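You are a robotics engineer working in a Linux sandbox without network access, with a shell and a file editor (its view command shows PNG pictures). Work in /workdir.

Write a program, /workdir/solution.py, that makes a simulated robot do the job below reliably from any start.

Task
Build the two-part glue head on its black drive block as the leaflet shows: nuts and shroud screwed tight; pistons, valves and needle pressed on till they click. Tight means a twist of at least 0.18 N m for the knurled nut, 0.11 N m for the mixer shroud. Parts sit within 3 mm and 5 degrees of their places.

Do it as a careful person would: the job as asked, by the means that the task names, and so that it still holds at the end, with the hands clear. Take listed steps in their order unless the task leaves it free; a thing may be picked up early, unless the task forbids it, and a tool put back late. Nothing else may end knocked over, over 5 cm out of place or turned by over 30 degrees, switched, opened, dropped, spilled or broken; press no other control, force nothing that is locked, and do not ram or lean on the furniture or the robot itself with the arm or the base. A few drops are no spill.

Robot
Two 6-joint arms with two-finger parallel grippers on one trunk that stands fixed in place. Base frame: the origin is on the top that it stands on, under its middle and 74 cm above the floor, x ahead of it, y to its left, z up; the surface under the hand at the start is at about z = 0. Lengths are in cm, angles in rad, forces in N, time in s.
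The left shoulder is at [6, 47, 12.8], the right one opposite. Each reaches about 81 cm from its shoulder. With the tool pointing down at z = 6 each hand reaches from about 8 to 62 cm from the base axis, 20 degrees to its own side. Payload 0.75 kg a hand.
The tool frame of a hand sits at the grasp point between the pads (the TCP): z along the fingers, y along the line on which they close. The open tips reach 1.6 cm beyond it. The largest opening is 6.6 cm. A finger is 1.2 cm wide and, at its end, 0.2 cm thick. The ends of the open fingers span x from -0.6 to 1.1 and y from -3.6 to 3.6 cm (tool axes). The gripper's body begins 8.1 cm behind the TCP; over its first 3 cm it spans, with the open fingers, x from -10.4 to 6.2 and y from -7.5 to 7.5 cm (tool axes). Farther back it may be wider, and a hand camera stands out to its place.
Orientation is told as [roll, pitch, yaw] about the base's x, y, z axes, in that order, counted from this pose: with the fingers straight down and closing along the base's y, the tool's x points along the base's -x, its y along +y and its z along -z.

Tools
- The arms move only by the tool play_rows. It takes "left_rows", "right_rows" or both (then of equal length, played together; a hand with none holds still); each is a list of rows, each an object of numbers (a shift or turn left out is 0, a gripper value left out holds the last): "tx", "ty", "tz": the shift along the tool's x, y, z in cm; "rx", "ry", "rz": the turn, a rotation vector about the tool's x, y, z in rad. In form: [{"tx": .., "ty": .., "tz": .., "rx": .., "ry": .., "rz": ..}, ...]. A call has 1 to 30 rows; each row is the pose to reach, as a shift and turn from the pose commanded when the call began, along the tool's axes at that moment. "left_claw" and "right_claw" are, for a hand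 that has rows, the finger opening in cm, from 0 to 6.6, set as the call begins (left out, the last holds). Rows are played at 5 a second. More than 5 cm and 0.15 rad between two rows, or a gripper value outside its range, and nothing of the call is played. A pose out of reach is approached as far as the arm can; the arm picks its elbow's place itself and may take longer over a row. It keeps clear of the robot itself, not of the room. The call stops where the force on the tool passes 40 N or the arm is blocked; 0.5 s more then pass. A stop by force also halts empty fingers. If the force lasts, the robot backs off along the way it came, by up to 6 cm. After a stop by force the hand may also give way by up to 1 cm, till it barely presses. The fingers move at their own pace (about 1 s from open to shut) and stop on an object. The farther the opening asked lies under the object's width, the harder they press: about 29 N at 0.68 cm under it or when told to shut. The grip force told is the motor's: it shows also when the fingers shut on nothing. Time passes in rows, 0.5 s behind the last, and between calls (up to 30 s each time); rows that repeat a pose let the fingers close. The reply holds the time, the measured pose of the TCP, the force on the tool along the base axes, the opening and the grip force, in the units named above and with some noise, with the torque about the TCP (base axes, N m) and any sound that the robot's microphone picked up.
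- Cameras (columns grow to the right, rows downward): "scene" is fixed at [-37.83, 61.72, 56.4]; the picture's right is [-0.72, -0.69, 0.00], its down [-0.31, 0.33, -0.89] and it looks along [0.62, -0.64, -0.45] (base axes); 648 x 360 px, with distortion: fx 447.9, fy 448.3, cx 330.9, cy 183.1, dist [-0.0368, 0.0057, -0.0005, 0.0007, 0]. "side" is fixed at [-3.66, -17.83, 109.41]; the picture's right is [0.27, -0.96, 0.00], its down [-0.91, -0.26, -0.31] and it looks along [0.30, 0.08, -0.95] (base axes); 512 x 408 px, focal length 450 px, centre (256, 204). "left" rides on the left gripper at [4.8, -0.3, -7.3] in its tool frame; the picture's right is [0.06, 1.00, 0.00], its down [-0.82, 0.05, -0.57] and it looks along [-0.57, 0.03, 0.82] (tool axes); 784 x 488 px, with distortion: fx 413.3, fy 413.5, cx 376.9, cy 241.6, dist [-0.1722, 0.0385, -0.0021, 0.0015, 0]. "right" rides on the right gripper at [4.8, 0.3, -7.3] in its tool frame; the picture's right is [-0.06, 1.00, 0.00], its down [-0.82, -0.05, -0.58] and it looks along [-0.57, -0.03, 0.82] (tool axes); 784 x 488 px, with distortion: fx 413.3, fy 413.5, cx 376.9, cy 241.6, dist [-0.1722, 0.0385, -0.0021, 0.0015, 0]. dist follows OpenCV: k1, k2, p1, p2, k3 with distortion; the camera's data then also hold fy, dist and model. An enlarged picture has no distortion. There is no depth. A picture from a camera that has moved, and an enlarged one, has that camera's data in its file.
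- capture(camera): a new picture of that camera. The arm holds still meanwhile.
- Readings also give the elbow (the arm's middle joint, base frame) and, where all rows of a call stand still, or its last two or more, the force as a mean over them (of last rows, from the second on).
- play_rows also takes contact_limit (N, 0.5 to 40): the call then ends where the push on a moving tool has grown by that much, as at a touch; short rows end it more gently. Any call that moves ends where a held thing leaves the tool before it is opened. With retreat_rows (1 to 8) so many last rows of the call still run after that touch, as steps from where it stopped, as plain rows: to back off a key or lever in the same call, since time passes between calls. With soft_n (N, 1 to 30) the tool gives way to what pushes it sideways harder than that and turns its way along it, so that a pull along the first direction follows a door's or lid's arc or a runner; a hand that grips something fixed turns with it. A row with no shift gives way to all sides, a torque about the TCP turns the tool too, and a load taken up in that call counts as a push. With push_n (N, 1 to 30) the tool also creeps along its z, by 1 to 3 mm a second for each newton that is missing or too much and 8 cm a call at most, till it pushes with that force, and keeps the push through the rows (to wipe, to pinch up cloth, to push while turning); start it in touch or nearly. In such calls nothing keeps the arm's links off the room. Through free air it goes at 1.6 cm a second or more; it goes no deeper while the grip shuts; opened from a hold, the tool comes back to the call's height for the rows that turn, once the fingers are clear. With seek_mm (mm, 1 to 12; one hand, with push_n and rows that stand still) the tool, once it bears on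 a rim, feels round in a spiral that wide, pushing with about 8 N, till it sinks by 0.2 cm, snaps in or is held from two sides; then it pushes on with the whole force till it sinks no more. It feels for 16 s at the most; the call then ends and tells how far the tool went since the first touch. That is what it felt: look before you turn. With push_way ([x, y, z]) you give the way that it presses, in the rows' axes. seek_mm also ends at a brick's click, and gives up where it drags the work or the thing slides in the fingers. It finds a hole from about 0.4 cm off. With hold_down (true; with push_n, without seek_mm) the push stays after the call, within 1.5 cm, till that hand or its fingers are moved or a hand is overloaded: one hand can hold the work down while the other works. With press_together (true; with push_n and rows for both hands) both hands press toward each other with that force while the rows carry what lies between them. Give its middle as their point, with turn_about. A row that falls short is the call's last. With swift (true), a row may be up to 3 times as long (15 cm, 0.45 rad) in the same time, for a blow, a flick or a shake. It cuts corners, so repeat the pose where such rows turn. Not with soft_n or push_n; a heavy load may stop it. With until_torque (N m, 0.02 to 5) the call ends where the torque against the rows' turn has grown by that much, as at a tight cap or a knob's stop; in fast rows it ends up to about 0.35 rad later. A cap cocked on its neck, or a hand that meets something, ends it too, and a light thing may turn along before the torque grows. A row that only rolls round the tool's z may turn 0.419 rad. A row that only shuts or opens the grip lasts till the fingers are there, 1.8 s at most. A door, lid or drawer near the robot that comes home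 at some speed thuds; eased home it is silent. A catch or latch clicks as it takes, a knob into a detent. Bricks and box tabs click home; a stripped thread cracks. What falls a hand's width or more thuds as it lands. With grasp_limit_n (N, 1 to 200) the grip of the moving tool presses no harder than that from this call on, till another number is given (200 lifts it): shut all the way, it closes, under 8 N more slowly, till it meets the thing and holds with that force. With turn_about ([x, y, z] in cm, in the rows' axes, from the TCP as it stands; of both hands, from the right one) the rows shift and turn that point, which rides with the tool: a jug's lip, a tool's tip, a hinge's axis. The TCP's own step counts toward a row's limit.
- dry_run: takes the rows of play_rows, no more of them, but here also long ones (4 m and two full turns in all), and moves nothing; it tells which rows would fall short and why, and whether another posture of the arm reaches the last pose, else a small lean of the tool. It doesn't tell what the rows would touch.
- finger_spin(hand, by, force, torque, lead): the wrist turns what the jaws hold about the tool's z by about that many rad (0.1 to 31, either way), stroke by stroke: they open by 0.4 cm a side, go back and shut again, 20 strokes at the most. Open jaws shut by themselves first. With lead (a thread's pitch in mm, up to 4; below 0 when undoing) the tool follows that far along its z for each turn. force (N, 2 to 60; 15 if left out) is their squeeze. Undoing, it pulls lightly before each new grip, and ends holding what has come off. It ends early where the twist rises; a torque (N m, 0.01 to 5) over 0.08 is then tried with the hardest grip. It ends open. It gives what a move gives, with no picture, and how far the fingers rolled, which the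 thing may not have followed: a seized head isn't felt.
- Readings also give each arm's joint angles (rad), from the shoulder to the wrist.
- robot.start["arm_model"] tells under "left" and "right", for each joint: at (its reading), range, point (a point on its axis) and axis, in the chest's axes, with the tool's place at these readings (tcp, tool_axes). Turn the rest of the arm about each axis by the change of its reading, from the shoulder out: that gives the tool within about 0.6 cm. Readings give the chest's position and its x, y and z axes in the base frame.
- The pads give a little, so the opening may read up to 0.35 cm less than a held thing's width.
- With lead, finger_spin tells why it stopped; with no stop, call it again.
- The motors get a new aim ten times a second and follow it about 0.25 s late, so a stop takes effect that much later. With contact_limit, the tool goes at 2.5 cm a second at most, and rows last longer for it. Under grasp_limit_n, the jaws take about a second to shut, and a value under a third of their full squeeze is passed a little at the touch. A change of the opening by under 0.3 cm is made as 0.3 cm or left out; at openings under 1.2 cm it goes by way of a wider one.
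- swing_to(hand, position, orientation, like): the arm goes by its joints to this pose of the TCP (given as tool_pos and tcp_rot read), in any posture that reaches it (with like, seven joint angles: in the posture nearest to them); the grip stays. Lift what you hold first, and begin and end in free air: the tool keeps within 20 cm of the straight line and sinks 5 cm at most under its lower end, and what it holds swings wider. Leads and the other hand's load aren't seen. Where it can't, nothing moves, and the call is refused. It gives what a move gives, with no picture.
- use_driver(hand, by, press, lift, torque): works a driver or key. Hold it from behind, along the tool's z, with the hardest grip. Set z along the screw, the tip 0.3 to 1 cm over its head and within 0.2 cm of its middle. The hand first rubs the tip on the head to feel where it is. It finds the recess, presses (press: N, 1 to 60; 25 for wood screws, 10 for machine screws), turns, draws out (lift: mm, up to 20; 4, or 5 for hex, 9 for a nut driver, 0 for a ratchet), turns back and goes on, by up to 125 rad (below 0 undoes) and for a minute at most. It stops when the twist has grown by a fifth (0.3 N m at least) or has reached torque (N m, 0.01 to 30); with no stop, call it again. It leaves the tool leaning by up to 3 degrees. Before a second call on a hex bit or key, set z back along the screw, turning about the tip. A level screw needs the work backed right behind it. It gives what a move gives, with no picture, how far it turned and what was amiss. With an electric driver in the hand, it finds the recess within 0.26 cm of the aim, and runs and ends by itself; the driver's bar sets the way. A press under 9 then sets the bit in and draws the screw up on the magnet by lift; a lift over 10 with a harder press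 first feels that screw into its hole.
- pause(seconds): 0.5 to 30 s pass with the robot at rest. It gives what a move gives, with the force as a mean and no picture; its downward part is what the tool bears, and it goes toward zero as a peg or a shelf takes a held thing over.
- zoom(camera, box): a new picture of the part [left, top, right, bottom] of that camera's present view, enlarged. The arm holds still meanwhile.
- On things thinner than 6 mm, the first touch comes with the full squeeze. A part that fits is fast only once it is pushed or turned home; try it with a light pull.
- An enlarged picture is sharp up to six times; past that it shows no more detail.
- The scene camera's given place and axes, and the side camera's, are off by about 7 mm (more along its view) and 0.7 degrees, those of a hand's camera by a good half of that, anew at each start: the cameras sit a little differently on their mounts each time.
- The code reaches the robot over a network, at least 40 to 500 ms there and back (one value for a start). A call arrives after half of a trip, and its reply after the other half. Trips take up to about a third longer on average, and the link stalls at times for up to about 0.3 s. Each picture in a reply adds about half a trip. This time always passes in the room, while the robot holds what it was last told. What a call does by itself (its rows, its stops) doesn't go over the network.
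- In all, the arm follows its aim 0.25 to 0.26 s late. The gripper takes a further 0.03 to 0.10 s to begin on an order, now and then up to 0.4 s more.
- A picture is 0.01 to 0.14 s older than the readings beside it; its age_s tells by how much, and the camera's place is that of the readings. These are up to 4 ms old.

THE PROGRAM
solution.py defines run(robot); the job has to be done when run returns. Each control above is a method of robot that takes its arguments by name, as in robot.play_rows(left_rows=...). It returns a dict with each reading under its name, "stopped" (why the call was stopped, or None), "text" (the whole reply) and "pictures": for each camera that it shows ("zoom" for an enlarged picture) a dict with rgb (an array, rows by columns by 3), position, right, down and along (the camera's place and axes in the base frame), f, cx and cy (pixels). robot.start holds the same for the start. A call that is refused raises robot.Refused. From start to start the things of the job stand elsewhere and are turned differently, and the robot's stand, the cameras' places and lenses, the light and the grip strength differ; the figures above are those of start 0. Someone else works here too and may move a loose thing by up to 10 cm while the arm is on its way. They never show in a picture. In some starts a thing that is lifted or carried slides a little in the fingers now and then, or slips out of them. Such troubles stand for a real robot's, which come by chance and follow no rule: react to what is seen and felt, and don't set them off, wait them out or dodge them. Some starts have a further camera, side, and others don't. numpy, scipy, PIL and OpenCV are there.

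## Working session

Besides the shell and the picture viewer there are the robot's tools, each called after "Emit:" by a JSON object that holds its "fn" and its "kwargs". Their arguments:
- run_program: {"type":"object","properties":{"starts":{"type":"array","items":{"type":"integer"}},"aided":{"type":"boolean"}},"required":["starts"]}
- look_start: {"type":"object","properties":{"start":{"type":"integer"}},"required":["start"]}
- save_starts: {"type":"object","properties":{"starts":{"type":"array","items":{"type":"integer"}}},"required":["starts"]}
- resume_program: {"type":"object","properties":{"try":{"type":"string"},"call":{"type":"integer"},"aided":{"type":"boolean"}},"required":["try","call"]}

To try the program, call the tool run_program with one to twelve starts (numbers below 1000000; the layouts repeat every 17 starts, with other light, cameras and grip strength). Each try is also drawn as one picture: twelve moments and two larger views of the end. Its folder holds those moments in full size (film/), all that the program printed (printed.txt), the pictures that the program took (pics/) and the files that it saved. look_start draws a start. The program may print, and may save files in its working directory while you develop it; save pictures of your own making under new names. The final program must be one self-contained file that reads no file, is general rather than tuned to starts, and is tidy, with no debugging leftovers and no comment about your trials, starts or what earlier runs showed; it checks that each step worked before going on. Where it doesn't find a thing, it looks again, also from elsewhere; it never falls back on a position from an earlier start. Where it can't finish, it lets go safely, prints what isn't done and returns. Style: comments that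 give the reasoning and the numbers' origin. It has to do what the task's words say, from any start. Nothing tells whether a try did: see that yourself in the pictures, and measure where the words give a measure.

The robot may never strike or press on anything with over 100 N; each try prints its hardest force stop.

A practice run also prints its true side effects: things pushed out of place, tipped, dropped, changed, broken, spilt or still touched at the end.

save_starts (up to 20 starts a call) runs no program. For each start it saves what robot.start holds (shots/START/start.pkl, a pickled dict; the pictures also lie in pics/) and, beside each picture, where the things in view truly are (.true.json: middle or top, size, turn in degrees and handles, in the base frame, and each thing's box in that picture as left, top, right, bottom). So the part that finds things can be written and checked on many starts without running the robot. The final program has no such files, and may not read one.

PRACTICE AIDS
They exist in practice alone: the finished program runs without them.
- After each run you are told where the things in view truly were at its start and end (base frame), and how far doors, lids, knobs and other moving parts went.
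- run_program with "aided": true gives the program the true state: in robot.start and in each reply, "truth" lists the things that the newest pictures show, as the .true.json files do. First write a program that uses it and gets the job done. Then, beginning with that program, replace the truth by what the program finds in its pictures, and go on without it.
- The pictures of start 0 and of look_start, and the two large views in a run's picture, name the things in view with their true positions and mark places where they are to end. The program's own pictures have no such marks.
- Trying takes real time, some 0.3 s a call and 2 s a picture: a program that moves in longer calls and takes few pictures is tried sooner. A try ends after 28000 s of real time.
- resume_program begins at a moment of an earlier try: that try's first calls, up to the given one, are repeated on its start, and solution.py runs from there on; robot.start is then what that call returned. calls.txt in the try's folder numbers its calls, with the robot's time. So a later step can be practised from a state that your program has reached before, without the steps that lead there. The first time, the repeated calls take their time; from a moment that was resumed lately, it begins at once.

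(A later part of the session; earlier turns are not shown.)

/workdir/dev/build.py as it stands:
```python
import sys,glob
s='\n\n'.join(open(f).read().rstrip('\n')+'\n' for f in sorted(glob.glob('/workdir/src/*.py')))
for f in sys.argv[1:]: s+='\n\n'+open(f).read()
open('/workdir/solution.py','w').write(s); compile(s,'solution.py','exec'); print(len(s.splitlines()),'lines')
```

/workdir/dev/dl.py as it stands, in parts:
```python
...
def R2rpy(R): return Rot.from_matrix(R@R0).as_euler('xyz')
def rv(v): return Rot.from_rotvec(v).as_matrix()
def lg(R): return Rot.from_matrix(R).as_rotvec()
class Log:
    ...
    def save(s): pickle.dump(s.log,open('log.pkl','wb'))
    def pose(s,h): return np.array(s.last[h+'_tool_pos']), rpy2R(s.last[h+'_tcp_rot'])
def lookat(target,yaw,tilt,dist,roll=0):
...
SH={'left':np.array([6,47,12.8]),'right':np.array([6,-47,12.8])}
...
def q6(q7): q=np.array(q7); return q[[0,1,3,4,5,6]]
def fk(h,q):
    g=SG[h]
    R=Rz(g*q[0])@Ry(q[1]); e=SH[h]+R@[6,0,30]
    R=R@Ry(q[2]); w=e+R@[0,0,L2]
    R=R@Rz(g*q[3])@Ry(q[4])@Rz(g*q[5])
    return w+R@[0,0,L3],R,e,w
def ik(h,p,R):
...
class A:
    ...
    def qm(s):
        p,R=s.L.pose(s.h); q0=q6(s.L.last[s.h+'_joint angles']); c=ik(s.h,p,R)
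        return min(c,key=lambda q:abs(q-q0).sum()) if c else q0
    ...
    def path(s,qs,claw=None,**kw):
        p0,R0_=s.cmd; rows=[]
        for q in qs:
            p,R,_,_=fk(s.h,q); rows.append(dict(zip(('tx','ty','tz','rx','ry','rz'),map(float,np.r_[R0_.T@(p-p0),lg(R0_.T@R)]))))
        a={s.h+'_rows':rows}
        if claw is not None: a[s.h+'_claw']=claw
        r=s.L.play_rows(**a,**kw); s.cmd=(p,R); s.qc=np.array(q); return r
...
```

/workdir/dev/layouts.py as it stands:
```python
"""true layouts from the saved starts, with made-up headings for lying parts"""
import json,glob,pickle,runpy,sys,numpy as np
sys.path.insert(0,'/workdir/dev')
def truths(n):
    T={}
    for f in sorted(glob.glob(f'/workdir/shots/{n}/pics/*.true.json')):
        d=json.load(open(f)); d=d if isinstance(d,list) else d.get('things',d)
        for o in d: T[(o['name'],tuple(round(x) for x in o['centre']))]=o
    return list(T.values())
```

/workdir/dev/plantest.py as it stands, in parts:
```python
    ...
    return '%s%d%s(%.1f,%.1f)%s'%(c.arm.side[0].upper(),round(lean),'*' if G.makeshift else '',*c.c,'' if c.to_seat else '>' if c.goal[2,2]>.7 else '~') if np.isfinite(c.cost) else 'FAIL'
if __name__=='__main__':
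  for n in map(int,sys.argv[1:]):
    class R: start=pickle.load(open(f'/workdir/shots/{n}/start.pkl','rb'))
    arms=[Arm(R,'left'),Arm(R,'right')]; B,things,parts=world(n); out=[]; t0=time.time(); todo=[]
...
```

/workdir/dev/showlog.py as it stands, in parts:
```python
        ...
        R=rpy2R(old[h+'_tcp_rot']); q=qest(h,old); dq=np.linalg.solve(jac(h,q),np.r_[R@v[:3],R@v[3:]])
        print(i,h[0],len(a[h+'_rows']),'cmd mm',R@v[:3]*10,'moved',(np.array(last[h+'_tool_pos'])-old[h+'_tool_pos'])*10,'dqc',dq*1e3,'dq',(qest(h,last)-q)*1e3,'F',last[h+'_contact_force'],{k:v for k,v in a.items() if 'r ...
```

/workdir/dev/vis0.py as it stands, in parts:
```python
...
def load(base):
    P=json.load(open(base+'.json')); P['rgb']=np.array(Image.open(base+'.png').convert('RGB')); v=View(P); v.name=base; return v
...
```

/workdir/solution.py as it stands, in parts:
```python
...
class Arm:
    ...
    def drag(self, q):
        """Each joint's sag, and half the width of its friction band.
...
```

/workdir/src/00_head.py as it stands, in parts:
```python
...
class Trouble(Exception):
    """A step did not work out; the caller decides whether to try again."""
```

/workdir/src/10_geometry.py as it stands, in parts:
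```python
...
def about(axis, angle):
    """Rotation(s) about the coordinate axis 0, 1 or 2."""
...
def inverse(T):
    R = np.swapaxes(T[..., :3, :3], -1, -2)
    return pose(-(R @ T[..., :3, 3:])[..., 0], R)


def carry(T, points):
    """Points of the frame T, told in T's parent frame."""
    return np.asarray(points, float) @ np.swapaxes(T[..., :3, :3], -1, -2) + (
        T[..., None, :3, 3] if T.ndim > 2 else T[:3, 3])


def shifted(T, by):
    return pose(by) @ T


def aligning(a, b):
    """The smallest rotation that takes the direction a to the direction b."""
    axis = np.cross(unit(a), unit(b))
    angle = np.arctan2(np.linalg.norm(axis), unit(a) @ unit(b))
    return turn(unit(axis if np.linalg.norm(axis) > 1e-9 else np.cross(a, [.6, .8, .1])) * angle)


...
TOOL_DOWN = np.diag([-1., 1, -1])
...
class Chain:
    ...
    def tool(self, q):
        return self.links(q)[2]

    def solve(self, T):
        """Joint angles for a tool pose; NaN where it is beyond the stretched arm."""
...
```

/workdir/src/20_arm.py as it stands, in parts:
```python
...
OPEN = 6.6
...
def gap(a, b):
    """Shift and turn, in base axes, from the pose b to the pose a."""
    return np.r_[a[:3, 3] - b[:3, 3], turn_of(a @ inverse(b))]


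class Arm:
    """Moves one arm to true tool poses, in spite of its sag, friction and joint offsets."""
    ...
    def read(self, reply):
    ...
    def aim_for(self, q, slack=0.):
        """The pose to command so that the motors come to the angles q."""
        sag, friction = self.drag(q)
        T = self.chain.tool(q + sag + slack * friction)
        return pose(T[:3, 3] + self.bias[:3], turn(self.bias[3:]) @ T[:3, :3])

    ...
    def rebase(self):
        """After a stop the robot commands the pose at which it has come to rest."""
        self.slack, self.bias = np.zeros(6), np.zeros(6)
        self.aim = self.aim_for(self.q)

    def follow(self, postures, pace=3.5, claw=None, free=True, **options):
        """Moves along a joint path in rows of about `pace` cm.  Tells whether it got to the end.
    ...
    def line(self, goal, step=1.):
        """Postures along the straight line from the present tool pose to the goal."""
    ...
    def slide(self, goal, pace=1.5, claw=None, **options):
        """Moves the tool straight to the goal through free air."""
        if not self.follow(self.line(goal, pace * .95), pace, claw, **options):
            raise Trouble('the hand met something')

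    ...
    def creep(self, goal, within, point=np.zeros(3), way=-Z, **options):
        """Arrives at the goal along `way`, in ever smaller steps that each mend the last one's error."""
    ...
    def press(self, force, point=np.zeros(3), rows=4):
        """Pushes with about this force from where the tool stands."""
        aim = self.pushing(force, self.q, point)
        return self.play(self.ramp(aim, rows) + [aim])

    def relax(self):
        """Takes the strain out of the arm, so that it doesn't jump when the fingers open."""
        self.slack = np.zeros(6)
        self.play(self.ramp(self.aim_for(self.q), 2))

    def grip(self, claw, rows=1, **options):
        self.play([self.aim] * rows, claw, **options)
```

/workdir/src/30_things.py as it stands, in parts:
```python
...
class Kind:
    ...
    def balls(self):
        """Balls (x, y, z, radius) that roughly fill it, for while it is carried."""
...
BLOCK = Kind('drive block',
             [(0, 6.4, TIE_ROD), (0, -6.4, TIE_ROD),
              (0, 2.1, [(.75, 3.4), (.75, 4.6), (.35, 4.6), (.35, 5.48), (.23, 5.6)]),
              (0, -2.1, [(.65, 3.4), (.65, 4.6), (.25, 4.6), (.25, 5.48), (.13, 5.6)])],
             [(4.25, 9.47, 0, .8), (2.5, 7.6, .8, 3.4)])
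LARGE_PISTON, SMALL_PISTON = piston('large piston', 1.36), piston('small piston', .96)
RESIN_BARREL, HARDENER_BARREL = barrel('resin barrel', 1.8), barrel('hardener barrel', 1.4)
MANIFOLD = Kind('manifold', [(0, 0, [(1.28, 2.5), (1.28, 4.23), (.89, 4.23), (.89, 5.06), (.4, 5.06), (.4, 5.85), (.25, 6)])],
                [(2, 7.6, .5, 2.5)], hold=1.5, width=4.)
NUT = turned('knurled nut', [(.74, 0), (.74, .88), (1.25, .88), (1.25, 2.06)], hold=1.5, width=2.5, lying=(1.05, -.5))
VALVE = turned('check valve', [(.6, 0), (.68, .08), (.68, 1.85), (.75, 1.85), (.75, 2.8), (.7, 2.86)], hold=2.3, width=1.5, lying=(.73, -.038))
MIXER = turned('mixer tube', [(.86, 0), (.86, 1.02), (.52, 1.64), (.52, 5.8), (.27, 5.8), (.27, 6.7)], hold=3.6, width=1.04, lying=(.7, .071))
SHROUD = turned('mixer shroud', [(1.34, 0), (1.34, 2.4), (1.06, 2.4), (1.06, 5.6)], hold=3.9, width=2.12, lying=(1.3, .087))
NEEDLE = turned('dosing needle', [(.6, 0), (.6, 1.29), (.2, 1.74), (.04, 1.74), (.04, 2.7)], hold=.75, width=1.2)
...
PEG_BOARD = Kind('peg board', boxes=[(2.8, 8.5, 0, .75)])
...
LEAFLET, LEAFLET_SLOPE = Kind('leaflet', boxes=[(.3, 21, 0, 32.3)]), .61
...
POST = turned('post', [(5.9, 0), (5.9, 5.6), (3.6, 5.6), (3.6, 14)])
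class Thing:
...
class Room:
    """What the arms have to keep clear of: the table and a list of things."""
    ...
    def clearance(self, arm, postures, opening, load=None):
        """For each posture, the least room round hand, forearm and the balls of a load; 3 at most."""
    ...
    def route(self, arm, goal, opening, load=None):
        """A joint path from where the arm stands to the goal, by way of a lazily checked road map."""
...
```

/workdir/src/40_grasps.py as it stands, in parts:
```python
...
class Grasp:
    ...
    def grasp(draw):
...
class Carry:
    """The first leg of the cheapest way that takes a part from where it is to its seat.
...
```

```bash
cd /workdir
cat > exp/common.py <<'E'
import sys,time,traceback; sys.path.insert(0,'/workdir/dev')
from dl import Log
np.set_printoptions(precision=2,suppress=True,linewidth=200)
OFF={'left':[.0265,-.0087,.0104,-.0388,-.0507,-.0236],'right':[.0039,.0025,.0067,-.0021,-.0178,.0143]}
B=np.array([24.5,7,0])
def down(p,yaw,lean=0): return pose(p,about(2,yaw)@about(1,lean)@TOOL_DOWN)
def extra(r):
    return ' | '.join(l for l in r['text'].split('\n') if 'joints allow' not in l and not any(l.startswith(k) for k in ('left_','right_','chest','clock','truth')))[:400]
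def show(a,t,goal=None):
    T=a.tool(); print(len(a.robot.log)-1,t,T[:3,3] if goal is None else T[:3,3]-goal[:3,3],'F',a.force,'op',a.opening,extra(a.reply),flush=True)
def seen(a,name,near):
    if type(a.robot.r).__name__=="Mock": return dict(centre=near,tilt=0,yaw=0)
    t=[o for o in a.robot.capture(camera=a.side)['truth'] if o['name']==name]; t.sort(key=lambda o:np.linalg.norm(np.array(o['centre'])-near))
    if not t or np.linalg.norm(np.array(t[0]['centre'])-near)>4:
        t=[o for o in a.robot.capture(camera='scene')['truth'] if o['name']==name]; t.sort(key=lambda o:np.linalg.norm(np.array(o['centre'])-near))
    return t[0] if t else dict(centre=near,tilt=-1,yaw=0)
def mkarms(robot):
    L=Log(robot); A=[Arm(L,h) for h in OFF]
    for a in A: a.offsets=np.array(OFF[a.side])
    return L,A
def lie(o,ax): return pose(o,aligning(Z,ax))
def world1():
    fixed=[Thing(BLOCK,pose(B)),Thing(POST,pose()),Thing(PEG_BOARD,pose([35,-14.5,0])),Thing(LEAFLET,pose([54.3,7.5,0],about(2,-.07))@pose([-9.65,0,0],about(1,LEAFLET_SLOPE)),1.)]
    S=[(LARGE_PISTON,pose([37.3,3.2,0]),2.1,4.6,1),(SMALL_PISTON,pose([21.5,-24.3,0]),-2.1,4.6,1),(RESIN_BARREL,pose([24.3,27.1,0]),2.1,3.4,3),(HARDENER_BARREL,pose([27.6,-9.9,0]),-2.1,3.4,3),
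       (MANIFOLD,pose([36.1,24.6,0],about(2,np.radians(-29))),0,7.9,3.2),(NUT,pose([13.5,18.4,0]),6.4,10.4,1.2),(NUT,pose([13.3,-29,0]),-6.4,10.4,1.2),
       (VALVE,lie([9.35,3.38,.67],[-.23,-.97,.04]),2.9,9.4,1),(VALVE,lie([38.32,-29.16,.71],[-.57,.82,.01]),-2.9,9.4,1),(MIXER,pose([16.4,.7,0]),0,12.96,.94),
       (SHROUD,lie([23.91,-15.11,1.61],[-.76,.64,-.09]),0,12.13,7.6),(NEEDLE,lie([37.97,8.98,.6],[1,0,0]),0,18.8,.9)]
    return fixed,[(Thing(k,T),pose(B+[0,y,z]),e) for k,T,y,z,e in S]
def travel(a,things,T,opening,load=None):
    if not a.follow(Room(things).route(a,a.solve(T),max(opening,a.opening) if load is None else a.opening,load),claw=opening if load is None else None): raise Trouble('stopped '+extra(a.reply))
def park(a,things):
    T=down([30,-42*a.chain.mirror,28],0)
    if np.linalg.norm(a.tool()[:3,3]-T[:3,3])>8: travel(a,things,T,a.claw)
def widest(a,room,T,w):
    o=np.minimum(w+np.array([.7,1.2,2.]),OPEN); c=room.clearance(a,np.tile(a.solve(T),(3,1)),o); return o[np.argmax(np.minimum(c,(o-w)/2)+1e-3*o)]
def fetch(A,things,p,seat,entry):
    """returns arm, tool pose at the seat"""
    rest=[t for t in things if t is not p]; room=Room(rest); k=p.kind
    while 1:
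        c=Carry(A,room,k,p.pose,seat,entry+1.3); a=c.arm; park(A[a is A[0]],things); T=c.start@c.grasp.pose; op=widest(a,room,T,c.grasp.width)
        travel(a,things,shifted(T,Z*c.lift),op); a.robot.capture(camera=a.side); a.creep(T,.1); a.grip(0,5); show(a,'gripped %s %s lean %.0f'%(k.name,a.side,np.degrees(np.arccos(-c.grasp.pose[2,2]))),T)
        a.slide(shifted(T,Z*c.lift),2); b=k.balls(); load=np.c_[carry(inverse(c.grasp.pose),b[:,:3]),b[:,3]]; G=c.goal@c.grasp.pose; h=entry+1.3 if c.to_seat else 2
        travel(a,rest,shifted(G,Z*h),0,load); C=carry(c.goal,Z*k.height/2); o=seen(a,k.name,C+Z*h); fix=C-carry(G@inverse(a.tool()),np.array(o['centre'])); print('  fix',fix,'tilt',o['tilt'],'yaw',o['yaw'])
        G=shifted(G,fix); a.op=widest(a,room,G,c.grasp.width); a.rise=c.rise; a.pin=carry(inverse(c.grasp.pose),Z*k.hold); p.pose=c.goal
        if c.to_seat: return a,G
        a.creep(G,.1); leave(a,p); o=a.last; p.pose=shifted(p.pose,(np.array(o['centre'])-p.middle)*[1,1,0])
def enter(a,G,depth,off=0*X):
    n=len(a.robot.log); a.creep(shifted(G,Z*(depth+.1)+off),.04,a.pin); show(a,'entry(%d)'%(len(a.robot.log)-n),G)
    a.follow(a.line(shifted(G,off),.38),.4,free=False); show(a,'down',G)
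def push(a,G,forces):
    for F in forces:
        a.press(-Z*F,a.pin); show(a,F,G)
        if 'heard' in a.reply['text']: break
def leave(a,p):
    a.relax(); a.grip(a.op,3); a.slide(shifted(a.tool(),Z*a.rise),2); o=a.last=seen(a,p.kind.name,p.middle); print('  end',p.kind.name,np.array(o['centre'])-p.middle,o['tilt'],o['yaw'],flush=True)
E
cat > exp/e3.py <<'E'
def run(robot):
    L,A=mkarms(robot); fixed,todo=world1(); things=fixed+[t[0] for t in todo]
    try:
        for i,(p,seat,entry) in enumerate(todo[:6]):
            a,G=fetch(A,things,p,seat,entry); k=p.kind
            if k is NUT:
                a.creep(shifted(G,Z*(entry+.1)),.04,a.pin); show(a,'entry',G)
                for z in(1,.8,.6,.4):
                    a.follow(a.line(shifted(G,Z*z),.38),.4,free=False); show(a,z,G)
                a.press(-3*Z,a.pin); show(a,'3N',G); print(seen(a,k.name,p.middle))
                for j in range(3):
                    a.read(L.finger_spin(hand=a.side,by=6.,force=15,torque=.3,lead=1.)); show(a,'spin',G); o=seen(a,k.name,p.middle); print(o['centre'],o['yaw'],o['tilt'],a.reply['clock'])
                a.rebase()
            else:
                enter(a,G,entry); push(a,G,(10,16,22) if i<2 else (6,)); leave(a,p)
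    except Exception: traceback.print_exc(file=sys.stdout)
    finally: L.save()
E
python3 dev/build.py exp/common.py exp/e3.py; python3 dev/mock.py 1 | tail -30
```

```text
747 lines
19 10 [-0.04  0.84 -2.91] F [0. 0. 0.] op 0.0 
20 16 [-0.33  1.62 -5.33] F [0. 0. 0.] op 0.0 
21 22 [-0.73  2.55 -8.16] F [0. 0. 0.] op 0.0 
  end large piston [0. 0. 0.] 0 0
Traceback (most recent call last):
  File "/workdir/solution.py", line 735, in run
    a,G=fetch(A,things,p,seat,entry); k=p.kind
        ~~~~~^^^^^^^^^^^^^^^^^^^^^^^
  File "/workdir/solution.py", line 713, in fetch
    c=Carry(A,room,k,p.pose,seat,entry+1.3); a=c.arm; park(A[a is A[0]],things); T=c.start@c.grasp.pose; op=widest(a,room,T,c.grasp.width)
                                                      ~~~~^^^^^^^^^^^^^^^^^^^^^
  File "/workdir/solution.py", line 706, in park
    if np.linalg.norm(a.tool()[:3,3]-T[:3,3])>8: travel(a,things,T,a.claw)
                                                 ~~~~~~^^^^^^^^^^^^^^^^^^^
  File "/workdir/solution.py", line 703, in travel
    if not a.follow(Room(things).route(a,a.solve(T),max(opening,a.opening) if load is None else a.opening,load),claw=opening if load is None else None): raise Trouble('stopped '+extra(a.reply))
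           ~~~~~~~~^^^^^^^^^^^^^^^^^^^^^^^^^^^^^^^^^^^^^^^^^^^^^^^^^^^^^^^^^^^^^^^^^^^^^^^^^^^^^^^^^^^^^^^^^^^^^^^^^^^^^^^^^^^^^^^^^^^^^^^^^^^^^^^^^^^^
  File "/workdir/solution.py", line 243, in follow
    if not self.play(aims, claw, **options):
           ~~~~~~~~~^^^^^^^^^^^^^^^^^^^^^^^
  File "/workdir/solution.py", line 213, in play
    self.read(self.robot.play_rows(**arguments, **options))
              ~~~~~~~~~~~~~~~~~~~~^^^^^^^^^^^^^^^^^^^^^^^^
  File "/workdir/dev/dl.py", line 19, in f
    r=getattr(s.r,n)(**k)
  File "/workdir/dev/mock.py", line 21, in play_rows
    c=ik(h,p,R); assert c,(h,p); s.q[h]=min(c,key=lambda q:abs(q-s.q[h]).sum()); assert -1.14<s.q[h][0]<1.345,s.q[h]; s.trace.append((h,s.q[h]))
                        ^
AssertionError: ('left', array([15.44, 42.23, 46.52]))
calls 25 t 40.0
```

```bash
cd /workdir; cat > dev/mock.py <<'E'
"""kinematic stand-in for the robot, to catch plain errors offline"""
import sys,pickle,numpy as np
sys.path[:0]=['/workdir/dev','/workdir']; sys.dont_write_bytecode=True
from dl import *
import solution as S
class Mock:
    class Refused(Exception): pass
    def __init__(s,n):
        s.start=pickle.load(open(f'/workdir/shots/{n}/start.pkl','rb')); s.q={h:q6(s.start[h+'_joint angles']) for h in SH}; s.op={h:6.6 for h in SH}; s.t=0; s.n=0; s.trace=[]
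        s.A={h:S.Arm(s,h) for h in SH}; s.cmd={h:s.A[h].aim for h in SH}
    def rep(s):
        s.n+=1; r=dict(clock=s.t,stopped=None,text='',pictures={},truth=[])
        for h in SH:
            p,R,_,_=fk(h,s.q[h]); r.update({h+'_tool_pos':p,h+'_tcp_rot':R2rpy(R),h+'_joint angles':np.insert(s.q[h],2,0),h+'_opening':s.op[h],h+'_grip_force':0,h+'_contact_force':[0,0,0],h+'_torque':[0,0,0]})
        return r
    def play_rows(s,**k):
        for h in SH:
            if h+'_rows' not in k: continue
            rows=k[h+'_rows']; assert 1<=len(rows)<=30; p0,R0_=s.cmd[h][:3,3],s.cmd[h][:3,:3]; pp,Rp=p0,R0_
            for r in rows:
                v=np.array([r.get(x,0) for x in ('tx','ty','tz','rx','ry','rz')]); p=p0+R0_@v[:3]; R=R0_@rv(v[3:])
                assert np.linalg.norm(p-pp)<=5 and np.linalg.norm(lg(Rp.T@R))<=(.15 if abs(lg(Rp.T@R)[:2]).max()>1e-6 else .419),(p-pp,lg(Rp.T@R)); pp,Rp=p,R
                c=ik(h,p,R); assert c,(h,p); q=min(c,key=lambda q:abs(q-s.q[h]).sum()); assert -1.14<q[0]<1.345,q; sag,fr=s.A[h].drag(s.q[h]); q=q-sag
                s.q[h]=np.clip(s.q[h],q-fr,q+fr); s.trace.append((h,s.q[h]))
            s.cmd[h]=S.pose(p,R); s.op[h]=k.get(h+'_claw',s.op[h]); s.t+=len(rows)*.2+.9
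        return s.rep()
    def __getattr__(s,n): return lambda **k:s.rep()
if __name__=='__main__':
    import os; os.chdir('/tmp'); m=Mock(int(sys.argv[1])); S.Arm.press=lambda *a,**k:True; S.run(m); print('calls',m.n,'t',m.t)
E
python3 dev/mock.py 1 | tail -50 | cut -c1-150
```

```text
6 gripped large piston left lean 0 [-0.   -0.    0.13] F [0. 0. 0.] op 0.0 
  fix [-0.    0.01 -0.  ] tilt 0 yaw 0
11 entry(3) [ 0.   -0.    1.24] F [0. 0. 0.] op 0.0 
12 down [-0.  0.  0.] F [0. 0. 0.] op 0.0 
12 10 [-0.  0.  0.] F [0. 0. 0.] op 0.0 
12 16 [-0.  0.  0.] F [0. 0. 0.] op 0.0 
12 22 [-0.  0.  0.] F [0. 0. 0.] op 0.0 
  end large piston [0. 0. 0.] 0 0
22 gripped small piston right lean 0 [-0.   -0.    0.15] F [0. 0. 0.] op 0.0 
  fix [-0.01 -0.01 -0.  ] tilt 0 yaw 0
28 entry(4) [-0.   -0.    1.16] F [0. 0. 0.] op 0.0 
29 down [-0.   -0.   -0.04] F [0. 0. 0.] op 0.0 
29 10 [-0.   -0.   -0.04] F [0. 0. 0.] op 0.0 
29 16 [-0.   -0.   -0.04] F [0. 0. 0.] op 0.0 
29 22 [-0.   -0.   -0.04] F [0. 0. 0.] op 0.0 
  end small piston [0. 0. 0.] 0 0
39 gripped resin barrel left lean 0 [-0.    0.    0.15] F [0. 0. 0.] op 0.0 
  fix [ 0.    0.03 -0.  ] tilt 0 yaw 0
44 entry(3) [-0.   -0.    3.24] F [0. 0. 0.] op 0.0 
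45 down [-0. -0. -0.] F [0. 0. 0.] op 0.0 
45 6 [-0. -0. -0.] F [0. 0. 0.] op 0.0 
  end resin barrel [0. 0. 0.] 0 0
55 gripped hardener barrel right lean 0 [ 0.   -0.    0.14] F [0. 0. 0.] op 0.0 
  fix [ 0.04 -0.03  0.01] tilt 0 yaw 0
61 entry(4) [0.   0.   3.23] F [0. 0. 0.] op 0.0 
62 down [ 0. -0. -0.] F [0. 0. 0.] op 0.0 
62 6 [ 0. -0. -0.] F [0. 0. 0.] op 0.0 
  end hardener barrel [0. 0. 0.] 0 0
72 gripped manifold left lean 0 [-0.01 -0.01  0.14] F [0. 0. 0.] op 0.0 
  fix [0.01 0.04 0.  ] tilt 0 yaw 0
78 entry(4) [-0.   -0.    3.35] F [0. 0. 0.] op 0.0 
79 down [-0.  0. -0.] F [0. 0. 0.] op 0.0 
79 6 [-0.  0. -0.] F [0. 0. 0.] op 0.0 
  end manifold [0. 0. 0.] 0 0
88 gripped knurled nut left lean 0 [-0.   -0.    0.15] F [0. 0. 0.] op 0.0 
  fix [0.   0.   0.02] tilt 0 yaw 0
94 entry [ 0.   -0.    1.35] F [0. 0. 0.] op 0.0 
95 1 [0. 0. 1.] F [0. 0. 0.] op 0.0 
96 0.8 [0.  0.  0.8] F [0. 0. 0.] op 0.0 
97 0.6 [0.  0.  0.6] F [0. 0. 0.] op 0.0 
98 0.4 [0.  0.  0.4] F [0. 0. 0.] op 0.0 
98 3N [0.  0.  0.4] F [0. 0. 0.] op 0.0 
{'centre': array([24.5 , 13.4 , 11.43]), 'tilt': 0, 'yaw': 0}
99 spin [0.  0.  0.4] F [0. 0. 0.] op 0.0 
[24.5  13.4  11.43] 0 0 164.00000000000006
100 spin [0.  0.  0.4] F [0. 0. 0.] op 0.0 
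[24.5  13.4  11.43] 0 0 164.00000000000006
101 spin [0.  0.  0.4] F [0. 0. 0.] op 0.0 
[24.5  13.4  11.43] 0 0 164.00000000000006
calls 101 t 164.00000000000006
```

Emit:
{"fn": "run_program", "kwargs": {"starts": [1], "aided": true}}

```text
start 1: the program ran to its end; ended at 319 s after 133 calls; force stops 0; side effects: none; picture: runs/018_start1/film.png
truly, at the start (base frame, cm): resin barrel middle [24.3, 27.1, 2.5], turned 97.0 degrees; hardener barrel middle [27.6, -9.9, 2.5], turned -47.0 degrees; manifold middle [36.1, 24.6, 3.0], turned -119.0 degrees; mixer tube middle [16.4, 0.7, 3.4], turned 49.0 degrees; large piston middle [37.3, 3.2, 0.9], turned 49.0 degrees; small piston middle [21.5, -24.3, 0.9], turned -148.0 degrees; knurled nut middle [13.5, 18.4, 1.1], turned 78.0 degrees; check valve middle [37.5, -28.0, 0.7], turned -54.0 degrees; knurled nut middle [13.3, -29.0, 1.1], turned -14.0 degrees; check valve middle [9.0, 2.0, 0.7], turned 77.0 degrees; mixer shroud middle [21.8, -13.3, 1.4], turned 55.0 degrees; dosing needle middle [39.3, 9.0, 0.6], turned -179.0 degrees; push fitting middle [57.1, -45.4, 1.8], turned -92.0 degrees; push fitting middle [57.1, -40.3, 1.8], turned -89.0 degrees; leaflet middle [54.3, 7.5, 13.3], turned -94.0 degrees; push fitting middle [57.1, -35.3, 1.8], turned -94.0 degrees
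truly, at the end (base frame, cm): resin barrel middle [24.5, 9.1, 5.9], turned 86.0 degrees; hardener barrel middle [24.5, 4.9, 5.9], turned -38.0 degrees; manifold middle [24.5, 7.0, 10.9], turned -90.0 degrees; mixer tube middle [16.4, 0.7, 3.4], turned 49.0 degrees; large piston middle [24.5, 9.1, 5.5], turned 38.0 degrees; small piston middle [24.5, 4.9, 5.5], turned -136.0 degrees; knurled nut middle [24.5, 13.4, 11.8], turned 141.0 degrees; check valve middle [37.5, -28.0, 0.7], turned -54.0 degrees; knurled nut middle [13.3, -29.0, 1.1], turned -14.0 degrees; check valve middle [9.0, 2.0, 0.7], turned 77.0 degrees; mixer shroud middle [21.8, -13.3, 1.4], turned 55.0 degrees; dosing needle middle [39.3, 9.0, 0.6], turned -179.0 degrees; leaflet middle [54.3, 7.5, 13.3], turned -94.0 degrees; peg board middle [35.0, -14.5, 0.9], turned -90.0 degrees; push fitting middle [57.1, -40.3, 1.8], turned -89.0 degrees; push fitting middle [57.1, -45.4, 1.8], turned -92.0 degrees
own [ 0.01 -0.02  0.13] F [ 1.3 -1.1  7.9] op 2.58 
17 10 [ 0.04 -0.03  0.02] F [ 2.3 -4.2 18.1] op 2.58 heard: snap
  end large piston [0.   0.   0.09] 0 38.0
28 gripped small piston right lean 0 [0.04 0.02 0.1 ] F [0.5 1.  5.1] op 1.81 
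  fix [0.1  0.   0.13] tilt 0 yaw -136.0
35 entry(4) [-0.03  0.02  0.87] F [-3.  -5.9 -1.4] op 1.81 
36 down [0.01 0.03 0.18] F [ 7.6 20.9  3. ] op 1.81 
37 10 [0.   0.03 0.17] F [ 1.5  5.4 13. ] op 1.81 
38 16 [-0.01  0.06  0.06] F [-2.7 -5.7 15.6] op 1.81 heard: snap
  end small piston [0.   0.   0.09] 0 -136.0
49 gripped resin barrel left lean 0 [-0.   -0.    0.13] F [0.1 1.2 6.7] op 3.49 
  fix [0.08 0.23 0.17] tilt 1 yaw 86.0
56 entry(4) [ 0.   -0.03  3.04] F [ 1.3 -0.7  3.4] op 3.49 
57 down [ 0.01  0.04 -0.  ] F [ 0.3 -0.7  3.7] op 3.49 
58 6 [ 0.01  0.06 -0.03] F [-1.1  2.9  7.8] op 3.49 
  end resin barrel [0.   0.   0.03] 0 86.0
69 gripped hardener barrel right lean 0 [-0.07 -0.1  -0.06] F [-1.5 -3.5  2.5] op 2.62 
  fix [ 0.04 -0.13 -0.03] tilt 0 yaw -35.0
78 entry(6) [-0.01 -0.02  3.05] F [-0.5 -1.1 -5.7] op 2.62 
79 down [-0.    0.01  0.12] F [2.1 3.2 4.3] op 2.62 
80 6 [0.   0.02 0.05] F [ 4.1 11.7 14.4] op 2.62 
  end hardener barrel [0.   0.   0.03] 0 -38.0
91 gripped manifold left lean 0 [ 0.09 -0.06  0.08] F [0.2 1.1 6.1] op 3.96 
  fix [ 0.14 -0.16 -0.05] tilt 0 yaw -91.0
100 entry(6) [-0.03  0.06  2.93] F [ 0.8 -1.1 -1.2] op 3.96 
101 down [0.05 0.01 0.32] F [-0.2  0.7  0.7] op 3.96 
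102 6 [0.06 0.06 0.11] F [-0.8  0.4  1.5] op 3.96 
  end manifold [0.   0.   0.08] 0 -90.0
112 gripped knurled nut left lean 0 [ 0.09 -0.05  0.05] F [-0.4  1.8  2.9] op 2.5 
  fix [ 0.31 -0.11  0.07] tilt 0 yaw 88.0
121 entry [0.   0.03 1.07] F [ 2.7 -3.6  3. ] op 2.5 
122 1 [0.01 0.02 1.07] F [ 6.8 -9.7 -0.1] op 2.5 
123 0.8 [-0.03  0.06  1.  ] F [  5.7 -10.9   0.2] op 2.5 
124 0.6 [-0.02  0.02  0.74] F [ 1.4 -1.3  3.3] op 2.5 
125 0.4 [-0.    0.01  0.68] F [0.4 0.  7.9] op 2.5 
126 3N [-0.    0.01  0.68] F [ 0.2 -0.7  0.7] op 2.5 
{'name': 'knurled nut', 'centre': [24.5, 13.4, 12.1], 'size': [2.6, 2.6, 2.1], 'yaw': 88.0, 'tilt': 0, 'foot_top_z': [11.0, 13.1]}
128 spin [-0.07  0.12  1.02] F [-1.2  1.2 -0.3] op 6.54 fingers rolled: 6.004 | strokes: 4
[24.5, 13.4, 12.0] 106.0 0 225.3
130 spin [-0.3   0.02  0.41] F [ 0.7 -1.6  0.1] op 6.6 fingers rolled: 6.004 | strokes: 3
[24.5, 13.4, 11.9] 124.0 0 275.5
132 spin [0.07 0.08 0.07] F [ 0.9 -2.7  0.7] op 6.56 fingers rolled: 6.004 | strokes: 3
[24.5, 13.4, 11.8] 141.0 0 318.5
```

```bash
cd /workdir; sed -n 124,131p runs/018_start1/calls.txt | cut -c1-200; python3 - <<'E'
s=open('/workdir/src/20_arm.py').read()
s=s.replace('''    def grip(self''','''    def roll(self, angle, claw=None, wait=0, **options):
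        """Turns the last joint alone, once the fingers have had `wait` rows to move.  Tells if it got there."""
        angles = np.r_[np.zeros(wait), np.linspace(0, angle, 2 + int(abs(angle) / .41))[1:]]
        arguments = {f'{self.side}_rows': [{'rz': float(value)} for value in angles]}
        if claw is not None:
            self.claw = arguments[f'{self.side}_claw'] = float(claw)
        self.read(self.robot.play_rows(**arguments, **options))
        self.aim = self.aim @ pose(rotation=about(2, angle))
        if self.reply.get('stopped'):
            self.rebase()
        return not self.reply.get('stopped')

    def grip(self''')
open('/workdir/src/20_arm.py','w').write(s)
E
cat > exp/e4.py <<'E'
def tw(a): return 'tq %.3f lag %.3f'%(a.torque@a.tool()[:3,2],(gap(a.aim,a.aim_for(a.q))[3:]@a.tool()[:3,2])*10.4)
def allow(a): return [l.split(':')[1] for l in a.reply['text'].split('\n') if l.startswith(a.side+' joints allow')]
def screw(a,p,n,limit,**kw):
    w=p.kind.width; g=a.chain.mirror
    for j in range(n):
        a.roll(-2.75-g*a.q[5],w+.8,3,grasp_limit_n=limit); t0=tw(a); ok=a.roll(5.5,0,5,**kw); o=seen(a,p.kind.name,p.middle)
        print(len(a.robot.log)-1,'back',t0,'fwd',tw(a),'q6 %.2f'%a.q[5],'F',a.force,a.opening,o['centre'],o['yaw'],o['tilt'],allow(a) if j==0 else '',extra(a.reply),flush=True)
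        if not ok: break
def tighten(a,p,steps,top):
    w=p.kind.width; g=a.chain.mirror
    a.roll(-1.5-g*a.q[5],w+.8,3,grasp_limit_n=200); a.grip(0,4); print('shut',tw(a))
    for s in steps:
        a.roll(s); o=seen(a,p.kind.name,p.middle); print(' ',s,tw(a),'q6 %.3f'%a.q[5],o['centre'][2],o['yaw'],extra(a.reply),flush=True)
        if abs(a.torque@a.tool()[:3,2])>top: break
def run(robot):
    L,A=mkarms(robot); fixed,todo=world1(); things=fixed+[t[0] for t in todo]
    for p,seat,_ in todo[:6]: p.pose=seat
    try:
        a=A[0]; p=todo[5][0]; screw(a,p,8,10); tighten(a,p,[.05]*6+[.1]*6+[.3]*3,9)
        a.op=4; a.rise=4; leave(a,p)
    except Exception: traceback.print_exc(file=sys.stdout)
    finally: L.save()
E
python3 dev/build.py exp/common.py exp/e4.py
```

```text
124 173.2 s play_rows
125 174.0 s play_rows
126 175.7 s play_rows
127 175.9 s capture
128 225.3 s finger_spin
129 225.4 s capture
130 275.5 s finger_spin
131 275.6 s capture
764 lines
```

Emit:
{"fn": "resume_program", "kwargs": {"try": "018_start1", "call": 126, "aided": true}}

```text
start 1: the program ran to its end; ended at 279 s after 60 calls; force stops 0; side effects: none; picture: runs/019_start1/film.png
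truly, at the start (base frame, cm): resin barrel middle [24.3, 27.1, 2.5], turned 97.0 degrees; hardener barrel middle [27.6, -9.9, 2.5], turned -47.0 degrees; manifold middle [36.1, 24.6, 3.0], turned -119.0 degrees; mixer tube middle [16.4, 0.7, 3.4], turned 49.0 degrees; large piston middle [37.3, 3.2, 0.9], turned 49.0 degrees; small piston middle [21.5, -24.3, 0.9], turned -148.0 degrees; knurled nut middle [13.5, 18.4, 1.1], turned 78.0 degrees; check valve middle [37.5, -28.0, 0.7], turned -54.0 degrees; knurled nut middle [13.3, -29.0, 1.1], turned -14.0 degrees; check valve middle [9.0, 2.0, 0.7], turned 77.0 degrees; mixer shroud middle [21.8, -13.3, 1.4], turned 55.0 degrees; dosing needle middle [39.3, 9.0, 0.6], turned -179.0 degrees; push fitting middle [57.1, -45.4, 1.8], turned -92.0 degrees; push fitting middle [57.1, -40.3, 1.8], turned -89.0 degrees; leaflet middle [54.3, 7.5, 13.3], turned -94.0 degrees; push fitting middle [57.1, -35.3, 1.8], turned -94.0 degrees
truly, at the end (base frame, cm): resin barrel middle [24.5, 9.1, 5.9], turned 86.0 degrees; hardener barrel middle [24.5, 4.9, 5.9], turned -38.0 degrees; manifold middle [24.5, 7.0, 10.9], turned -90.0 degrees; mixer tube middle [16.4, 0.7, 3.4], turned 49.0 degrees; large piston middle [24.5, 9.1, 5.5], turned 38.0 degrees; small piston middle [24.5, 4.9, 5.5], turned -136.0 degrees; knurled nut middle [24.5, 13.4, 11.5], turned 64.0 degrees; check valve middle [37.5, -28.0, 0.7], turned -54.0 degrees; knurled nut middle [13.3, -29.0, 1.1], turned -14.0 degrees; check valve middle [9.0, 2.0, 0.7], turned 77.0 degrees; mixer shroud middle [21.8, -13.3, 1.4], turned 55.0 degrees; dosing needle middle [39.3, 9.0, 0.6], turned -179.0 degrees; leaflet middle [54.3, 7.5, 13.3], turned -94.0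 degrees; peg board middle [35.0, -14.5, 0.9], turned -90.0 degrees; push fitting middle [57.1, -40.3, 1.8], turned -89.0 degrees; push fitting middle [57.1, -45.4, 1.8], turned -92.0 degrees
3 back tq -0.020 lag -0.080 fwd tq -0.040 lag 0.070 q6 -2.74 F [-2.5  2.8 -0.1] 2.53 [24.5, 13.4, 12.0] 133.0 0 [' [0.175, -5.76]'] 
6 back tq 0.030 lag -0.106 fwd tq -0.030 lag 0.085 q6 -2.75 F [-0.2 -1.  -0.4] 2.48 [24.5, 13.4, 11.9] -176.0 0  
9 back tq 0.030 lag -0.127 fwd tq -0.041 lag 0.091 q6 -2.75 F [-1.9  4.8  0.2] 2.54 [24.5, 13.4, 11.8] -129.0 0  
12 back tq 0.030 lag -0.088 fwd tq -0.030 lag 0.085 q6 -2.75 F [ 0.8 -0.7  0.1] 2.48 [24.5, 13.4, 11.7] -84.0 0  
15 back tq -0.019 lag -0.082 fwd tq -0.051 lag 0.025 q6 -2.75 F [-0.1 -0.7  1.4] 2.5 [24.5, 13.4, 11.6] -25.0 0  
18 back tq 0.060 lag -0.129 fwd tq 0.040 lag 0.052 q6 -2.75 F [ 1.5 -3.1  0.5] 2.54 [24.5, 13.4, 11.5] 21.0 0  
21 back tq -0.010 lag -0.093 fwd tq -0.160 lag 0.197 q6 -2.74 F [ 1.2 -1.8  0.8] 2.57 [24.5, 13.4, 11.5] 78.0 0  
24 back tq 0.009 lag -0.094 fwd tq -0.055 lag 0.000 q6 -2.74 F [-0.5 -2.2 -0.3] 0.65 [24.5, 13.4, 11.5] 64.0 0  stopped in row 19 (left hand): the held thing left the tool; the commanded pose is now the measured one
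shut tq 0.054 lag 0.121
  0.05 tq -0.016 lag 0.189 q6 1.454 11.5 64.0 
  0.05 tq -0.044 lag 0.196 q6 1.405 11.5 64.0 
  0.05 tq -0.024 lag 0.184 q6 1.355 11.5 64.0 
  0.05 tq -0.024 lag 0.171 q6 1.304 11.5 64.0 
  0.05 tq -0.015 lag 0.173 q6 1.253 11.5 64.0 
  0.05 tq 0.002 lag 0.201 q6 1.206 11.5 64.0 
  0.1 tq -0.050 lag 0.251 q6 1.114 11.5 64.0 
  0.1 tq -0.009 lag 0.172 q6 1.007 11.5 64.0 
  0.1 tq 0.022 lag 0.172 q6 0.906 11.5 64.0 
  0.1 tq 0.033 lag 0.145 q6 0.803 11.5 64.0 
  0.1 tq 0.006 lag 0.115 q6 0.700 11.5 64.0 
  0.1 tq -0.022 lag 0.155 q6 0.604 11.5 64.0 
  0.3 tq -0.048 lag 0.255 q6 0.319 11.5 64.0 
  0.3 tq 0.000 lag 0.094 q6 0.007 11.5 64.0 
  0.3 tq -0.047 lag 0.167 q6 -0.284 11.5 64.0 
  end knurled nut [0.   0.   0.07] 0 64.0
```

```bash
cd /workdir; python3 - <<'E'
import pickle,numpy as np
np.set_printoptions(precision=3,suppress=True,linewidth=200)
L=pickle.load(open('runs/019_start1/log.pkl','rb'))
for i,(n,k,r) in enumerate(L[:34]):
    if 'left_tool_pos' in r: print(i,n,k.get('left_claw'),r['left_tool_pos'],r['left_tcp_rot'],r['left_contact_force'],r['left_torque'],r['left_opening'],r['left_grip_force'],r['clock'])
print(L[23][2]['text'][:600])
E
ls runs/019_start1/pics | head -20
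```

```text
0 start None [24.67, 14.04, 13.51] [-0.035, 0.044, -1.024] [0.8, 0.3, 0.6] [-0.17, -0.07, -0.03] 2.5 32.7 175.7
1 play_rows 3.3 [24.57, 14.13, 13.43] [0.049, -0.031, 1.716] [2.7, -2.9, 1.2] [-0.01, 0.14, 0.02] 3.29 0.0 178.6
2 play_rows 0.0 [24.6, 14.13, 13.39] [0.012, -0.058, 2.513] [-2.5, 2.8, -0.1] [-0.1, -0.06, 0.04] 2.53 9.2 183.6
4 play_rows 3.3 [24.54, 14.1, 13.41] [0.051, -0.031, 1.705] [0.6, -0.3, 0.7] [0.14, 0.09, -0.03] 3.34 0.0 188.2
5 play_rows 0.0 [24.6, 14.15, 13.33] [0.014, -0.058, 2.506] [-0.2, -1.0, -0.4] [0.03, 0.23, 0.03] 2.48 8.0 193.4
7 play_rows 3.3 [24.6, 14.19, 13.34] [0.051, -0.033, 1.7] [1.2, -2.0, 1.7] [0.16, 0.01, -0.03] 3.28 0.1 197.9
8 play_rows 0.0 [24.6, 14.15, 13.3] [0.012, -0.057, 2.506] [-1.9, 4.8, 0.2] [-0.21, -0.09, 0.04] 2.54 9.4 203.0
10 play_rows 3.3 [24.6, 14.15, 13.32] [0.051, -0.031, 1.704] [0.0, -1.6, 0.6] [0.18, -0.03, -0.03] 3.35 0.1 207.5
11 play_rows 0.0 [24.6, 14.14, 13.28] [0.014, -0.058, 2.505] [0.8, -0.7, 0.1] [0.09, 0.14, 0.03] 2.48 8.1 212.5
13 play_rows 3.3 [24.54, 14.21, 13.29] [0.051, -0.037, 1.706] [1.5, -1.5, 0.1] [0.08, 0.1, 0.02] 3.28 0.1 216.8
14 play_rows 0.0 [24.44, 14.26, 13.29] [0.009, -0.07, 2.499] [-0.1, -0.7, 1.4] [0.1, -0.02, 0.05] 2.5 9.5 222.0
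16 play_rows 3.3 [24.62, 14.14, 13.3] [0.05, -0.033, 1.705] [-1.0, 1.1, -0.2] [-0.06, -0.08, -0.06] 3.28 0.0 226.5
17 play_rows 0.0 [24.61, 14.12, 13.28] [0.012, -0.059, 2.507] [1.5, -3.1, 0.5] [0.03, -0.11, -0.04] 2.54 9.1 231.6
19 play_rows 3.3 [24.56, 14.23, 13.22] [0.054, -0.038, 1.707] [0.9, -1.8, 0.6] [0.2, 0.08, 0.01] 3.25 0.0 236.1
20 play_rows 0.0 [24.55, 14.18, 13.24] [0.012, -0.065, 2.519] [1.2, -1.8, 0.8] [-0.07, -0.06, 0.16] 2.57 11.9 241.2
22 play_rows 3.3 [24.55, 14.21, 13.27] [0.052, -0.037, 1.695] [-3.5, 4.7, -3.5] [-0.25, -0.07, -0.01] 3.34 0.0 245.7
23 play_rows 0.0 [26.24, 13.59, 13.52] [0.026, -0.007, 2.538] [-0.5, -2.2, -0.3] [-0.01, 0.12, 0.05] 0.65 1.4 251.6
25 play_rows 3.3 [26.53, 14.19, 13.65] [0.002, 0.021, 0.49] [-3.8, 6.3, 1.0] [-0.14, -0.03, -0.08] 3.34 2.3 255.8
26 play_rows 0.0 [26.79, 14.33, 13.63] [0.002, 0.017, 0.508] [-2.6, 7.8, 0.6] [0.14, 0.06, -0.05] 0.0 24.3 257.6
27 play_rows None [26.8, 14.28, 13.63] [0.0, 0.017, 0.464] [-0.8, 4.8, -0.1] [0.19, 0.11, 0.02] 0.0 24.5 258.5
29 play_rows None [26.79, 14.24, 13.64] [-0.002, 0.017, 0.415] [-0.5, 4.5, 0.5] [0.2, 0.06, 0.05] 0.0 23.9 259.6
31 play_rows None [26.79, 14.19, 13.65] [-0.005, 0.017, 0.365] [-0.1, 4.9, 0.8] [0.17, 0.03, 0.03] 0.0 24.3 260.7
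33 play_rows None [26.81, 14.12, 13.65] [-0.007, 0.017, 0.312] [-1.2, 3.7, 1.5] [0.19, 0.06, 0.03] 0.0 23.8 261.7
clock: 251.6
left_tool_pos: [26.24, 13.59, 13.52]
left_tcp_rot: [0.026, -0.007, 2.538]
left_contact_force: [-0.5, -2.2, -0.3]
left_torque: [-0.01, 0.12, 0.05]
left_opening: 0.65
left_grip_force: 1.4
left_joint angles: [1.012, 0.141, 0.0, 1.705, 0.028, 1.292, -2.74]
left_elbow: [11.39, 38.41, 41.7]
right_tool_pos: [29.59, -42.09, 28.51]
right_tcp_rot: [0.004, 0.009, 0.014]
right_contact_force: [-0.2, 0.2, -0.1]
right_torque: [-0.02, 0.0, 0.01]
right_opening: 4.81
right_grip_force: 0.1
right_joint angles: [0.202, -0.367, 0.0, 1.752, 0.005, 1.765, 0.187]
right_elbow: [0.9, -48.0, 42.9]
left joint
156_left.json
156_left.png
160_left.json
160_left.png
164_left.json
164_left.png
167_left.json
167_left.png
171_left.json
171_left.png
175_left.json
175_left.png
178_left.json
178_left.png
182_left.json
182_left.png
186_left.json
186_left.png
189_left.json
189_left.png
```

```bash
cd /workdir
sed -n 142,147p runs/019_start1/calls.txt | cut -c1-100; cat > exp/e4.py <<'E'
def tw(a): return 'tq %.3f lag %.3f'%(a.torque@a.tool()[:3,2],(gap(a.aim,a.aim_for(a.q))[3:]@a.tool()[:3,2])*10.4)
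def allow(a): return [l.split(':')[1] for l in a.reply['text'].split('\n') if l.startswith(a.side+' joints allow')]
def screw(a,p,n,limit,**kw):
    w=p.kind.width; g=a.chain.mirror
    for j in range(n):
        a.roll(-2.75-g*a.q[5],w+.8,3,grasp_limit_n=limit); t0=tw(a); ok=a.roll(5.5,0,5,**kw); o=seen(a,p.kind.name,p.middle)
        print(len(a.robot.log)-1,'fwd',tw(a),'q6 %.2f'%a.q[5],a.tool()[:3,3]-p.pose[:3,3],a.opening,o['centre'][2],o['yaw'],o['tilt'],extra(a.reply)[:90],flush=True)
        if not ok: break
def tighten(a,p,steps,top):
    w=p.kind.width; g=a.chain.mirror
    a.roll(-1.5-g*a.q[5],w+.8,3,grasp_limit_n=200); a.roll(.1); print('free',tw(a),a.tool()[:3,3]-p.pose[:3,3]); a.grip(0,4); print('shut',tw(a),a.tool()[:3,3]-p.pose[:3,3])
    for s in steps:
        a.roll(s); o=seen(a,p.kind.name,p.middle); print(' ',s,tw(a),'q6 %.3f'%a.q[5],a.tool()[:3,3]-p.pose[:3,3],o['yaw'],extra(a.reply),flush=True)
        if abs(a.torque@a.tool()[:3,2])>top: break
def run(robot):
    L,A=mkarms(robot); fixed,todo=world1(); things=fixed+[t[0] for t in todo]
    for p,seat,_ in todo[:6]: p.pose=seat
    try:
        a=A[0]; p=todo[5][0]; screw(a,p,2,12,until_torque=.08); tighten(a,p,[.02]*8+[.04]*5+[.1]*3,9)
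        a.op=4; a.rise=4; leave(a,p)
    except Exception: traceback.print_exc(file=sys.stdout)
    finally: L.save()
E
python3 dev/build.py exp/common.py exp/e4.py
```

```text
142 226.5 s play_rows
143 231.6 s play_rows
144 231.7 s capture
145 236.1 s play_rows
146 241.2 s play_rows
147 241.3 s capture
764 lines
```

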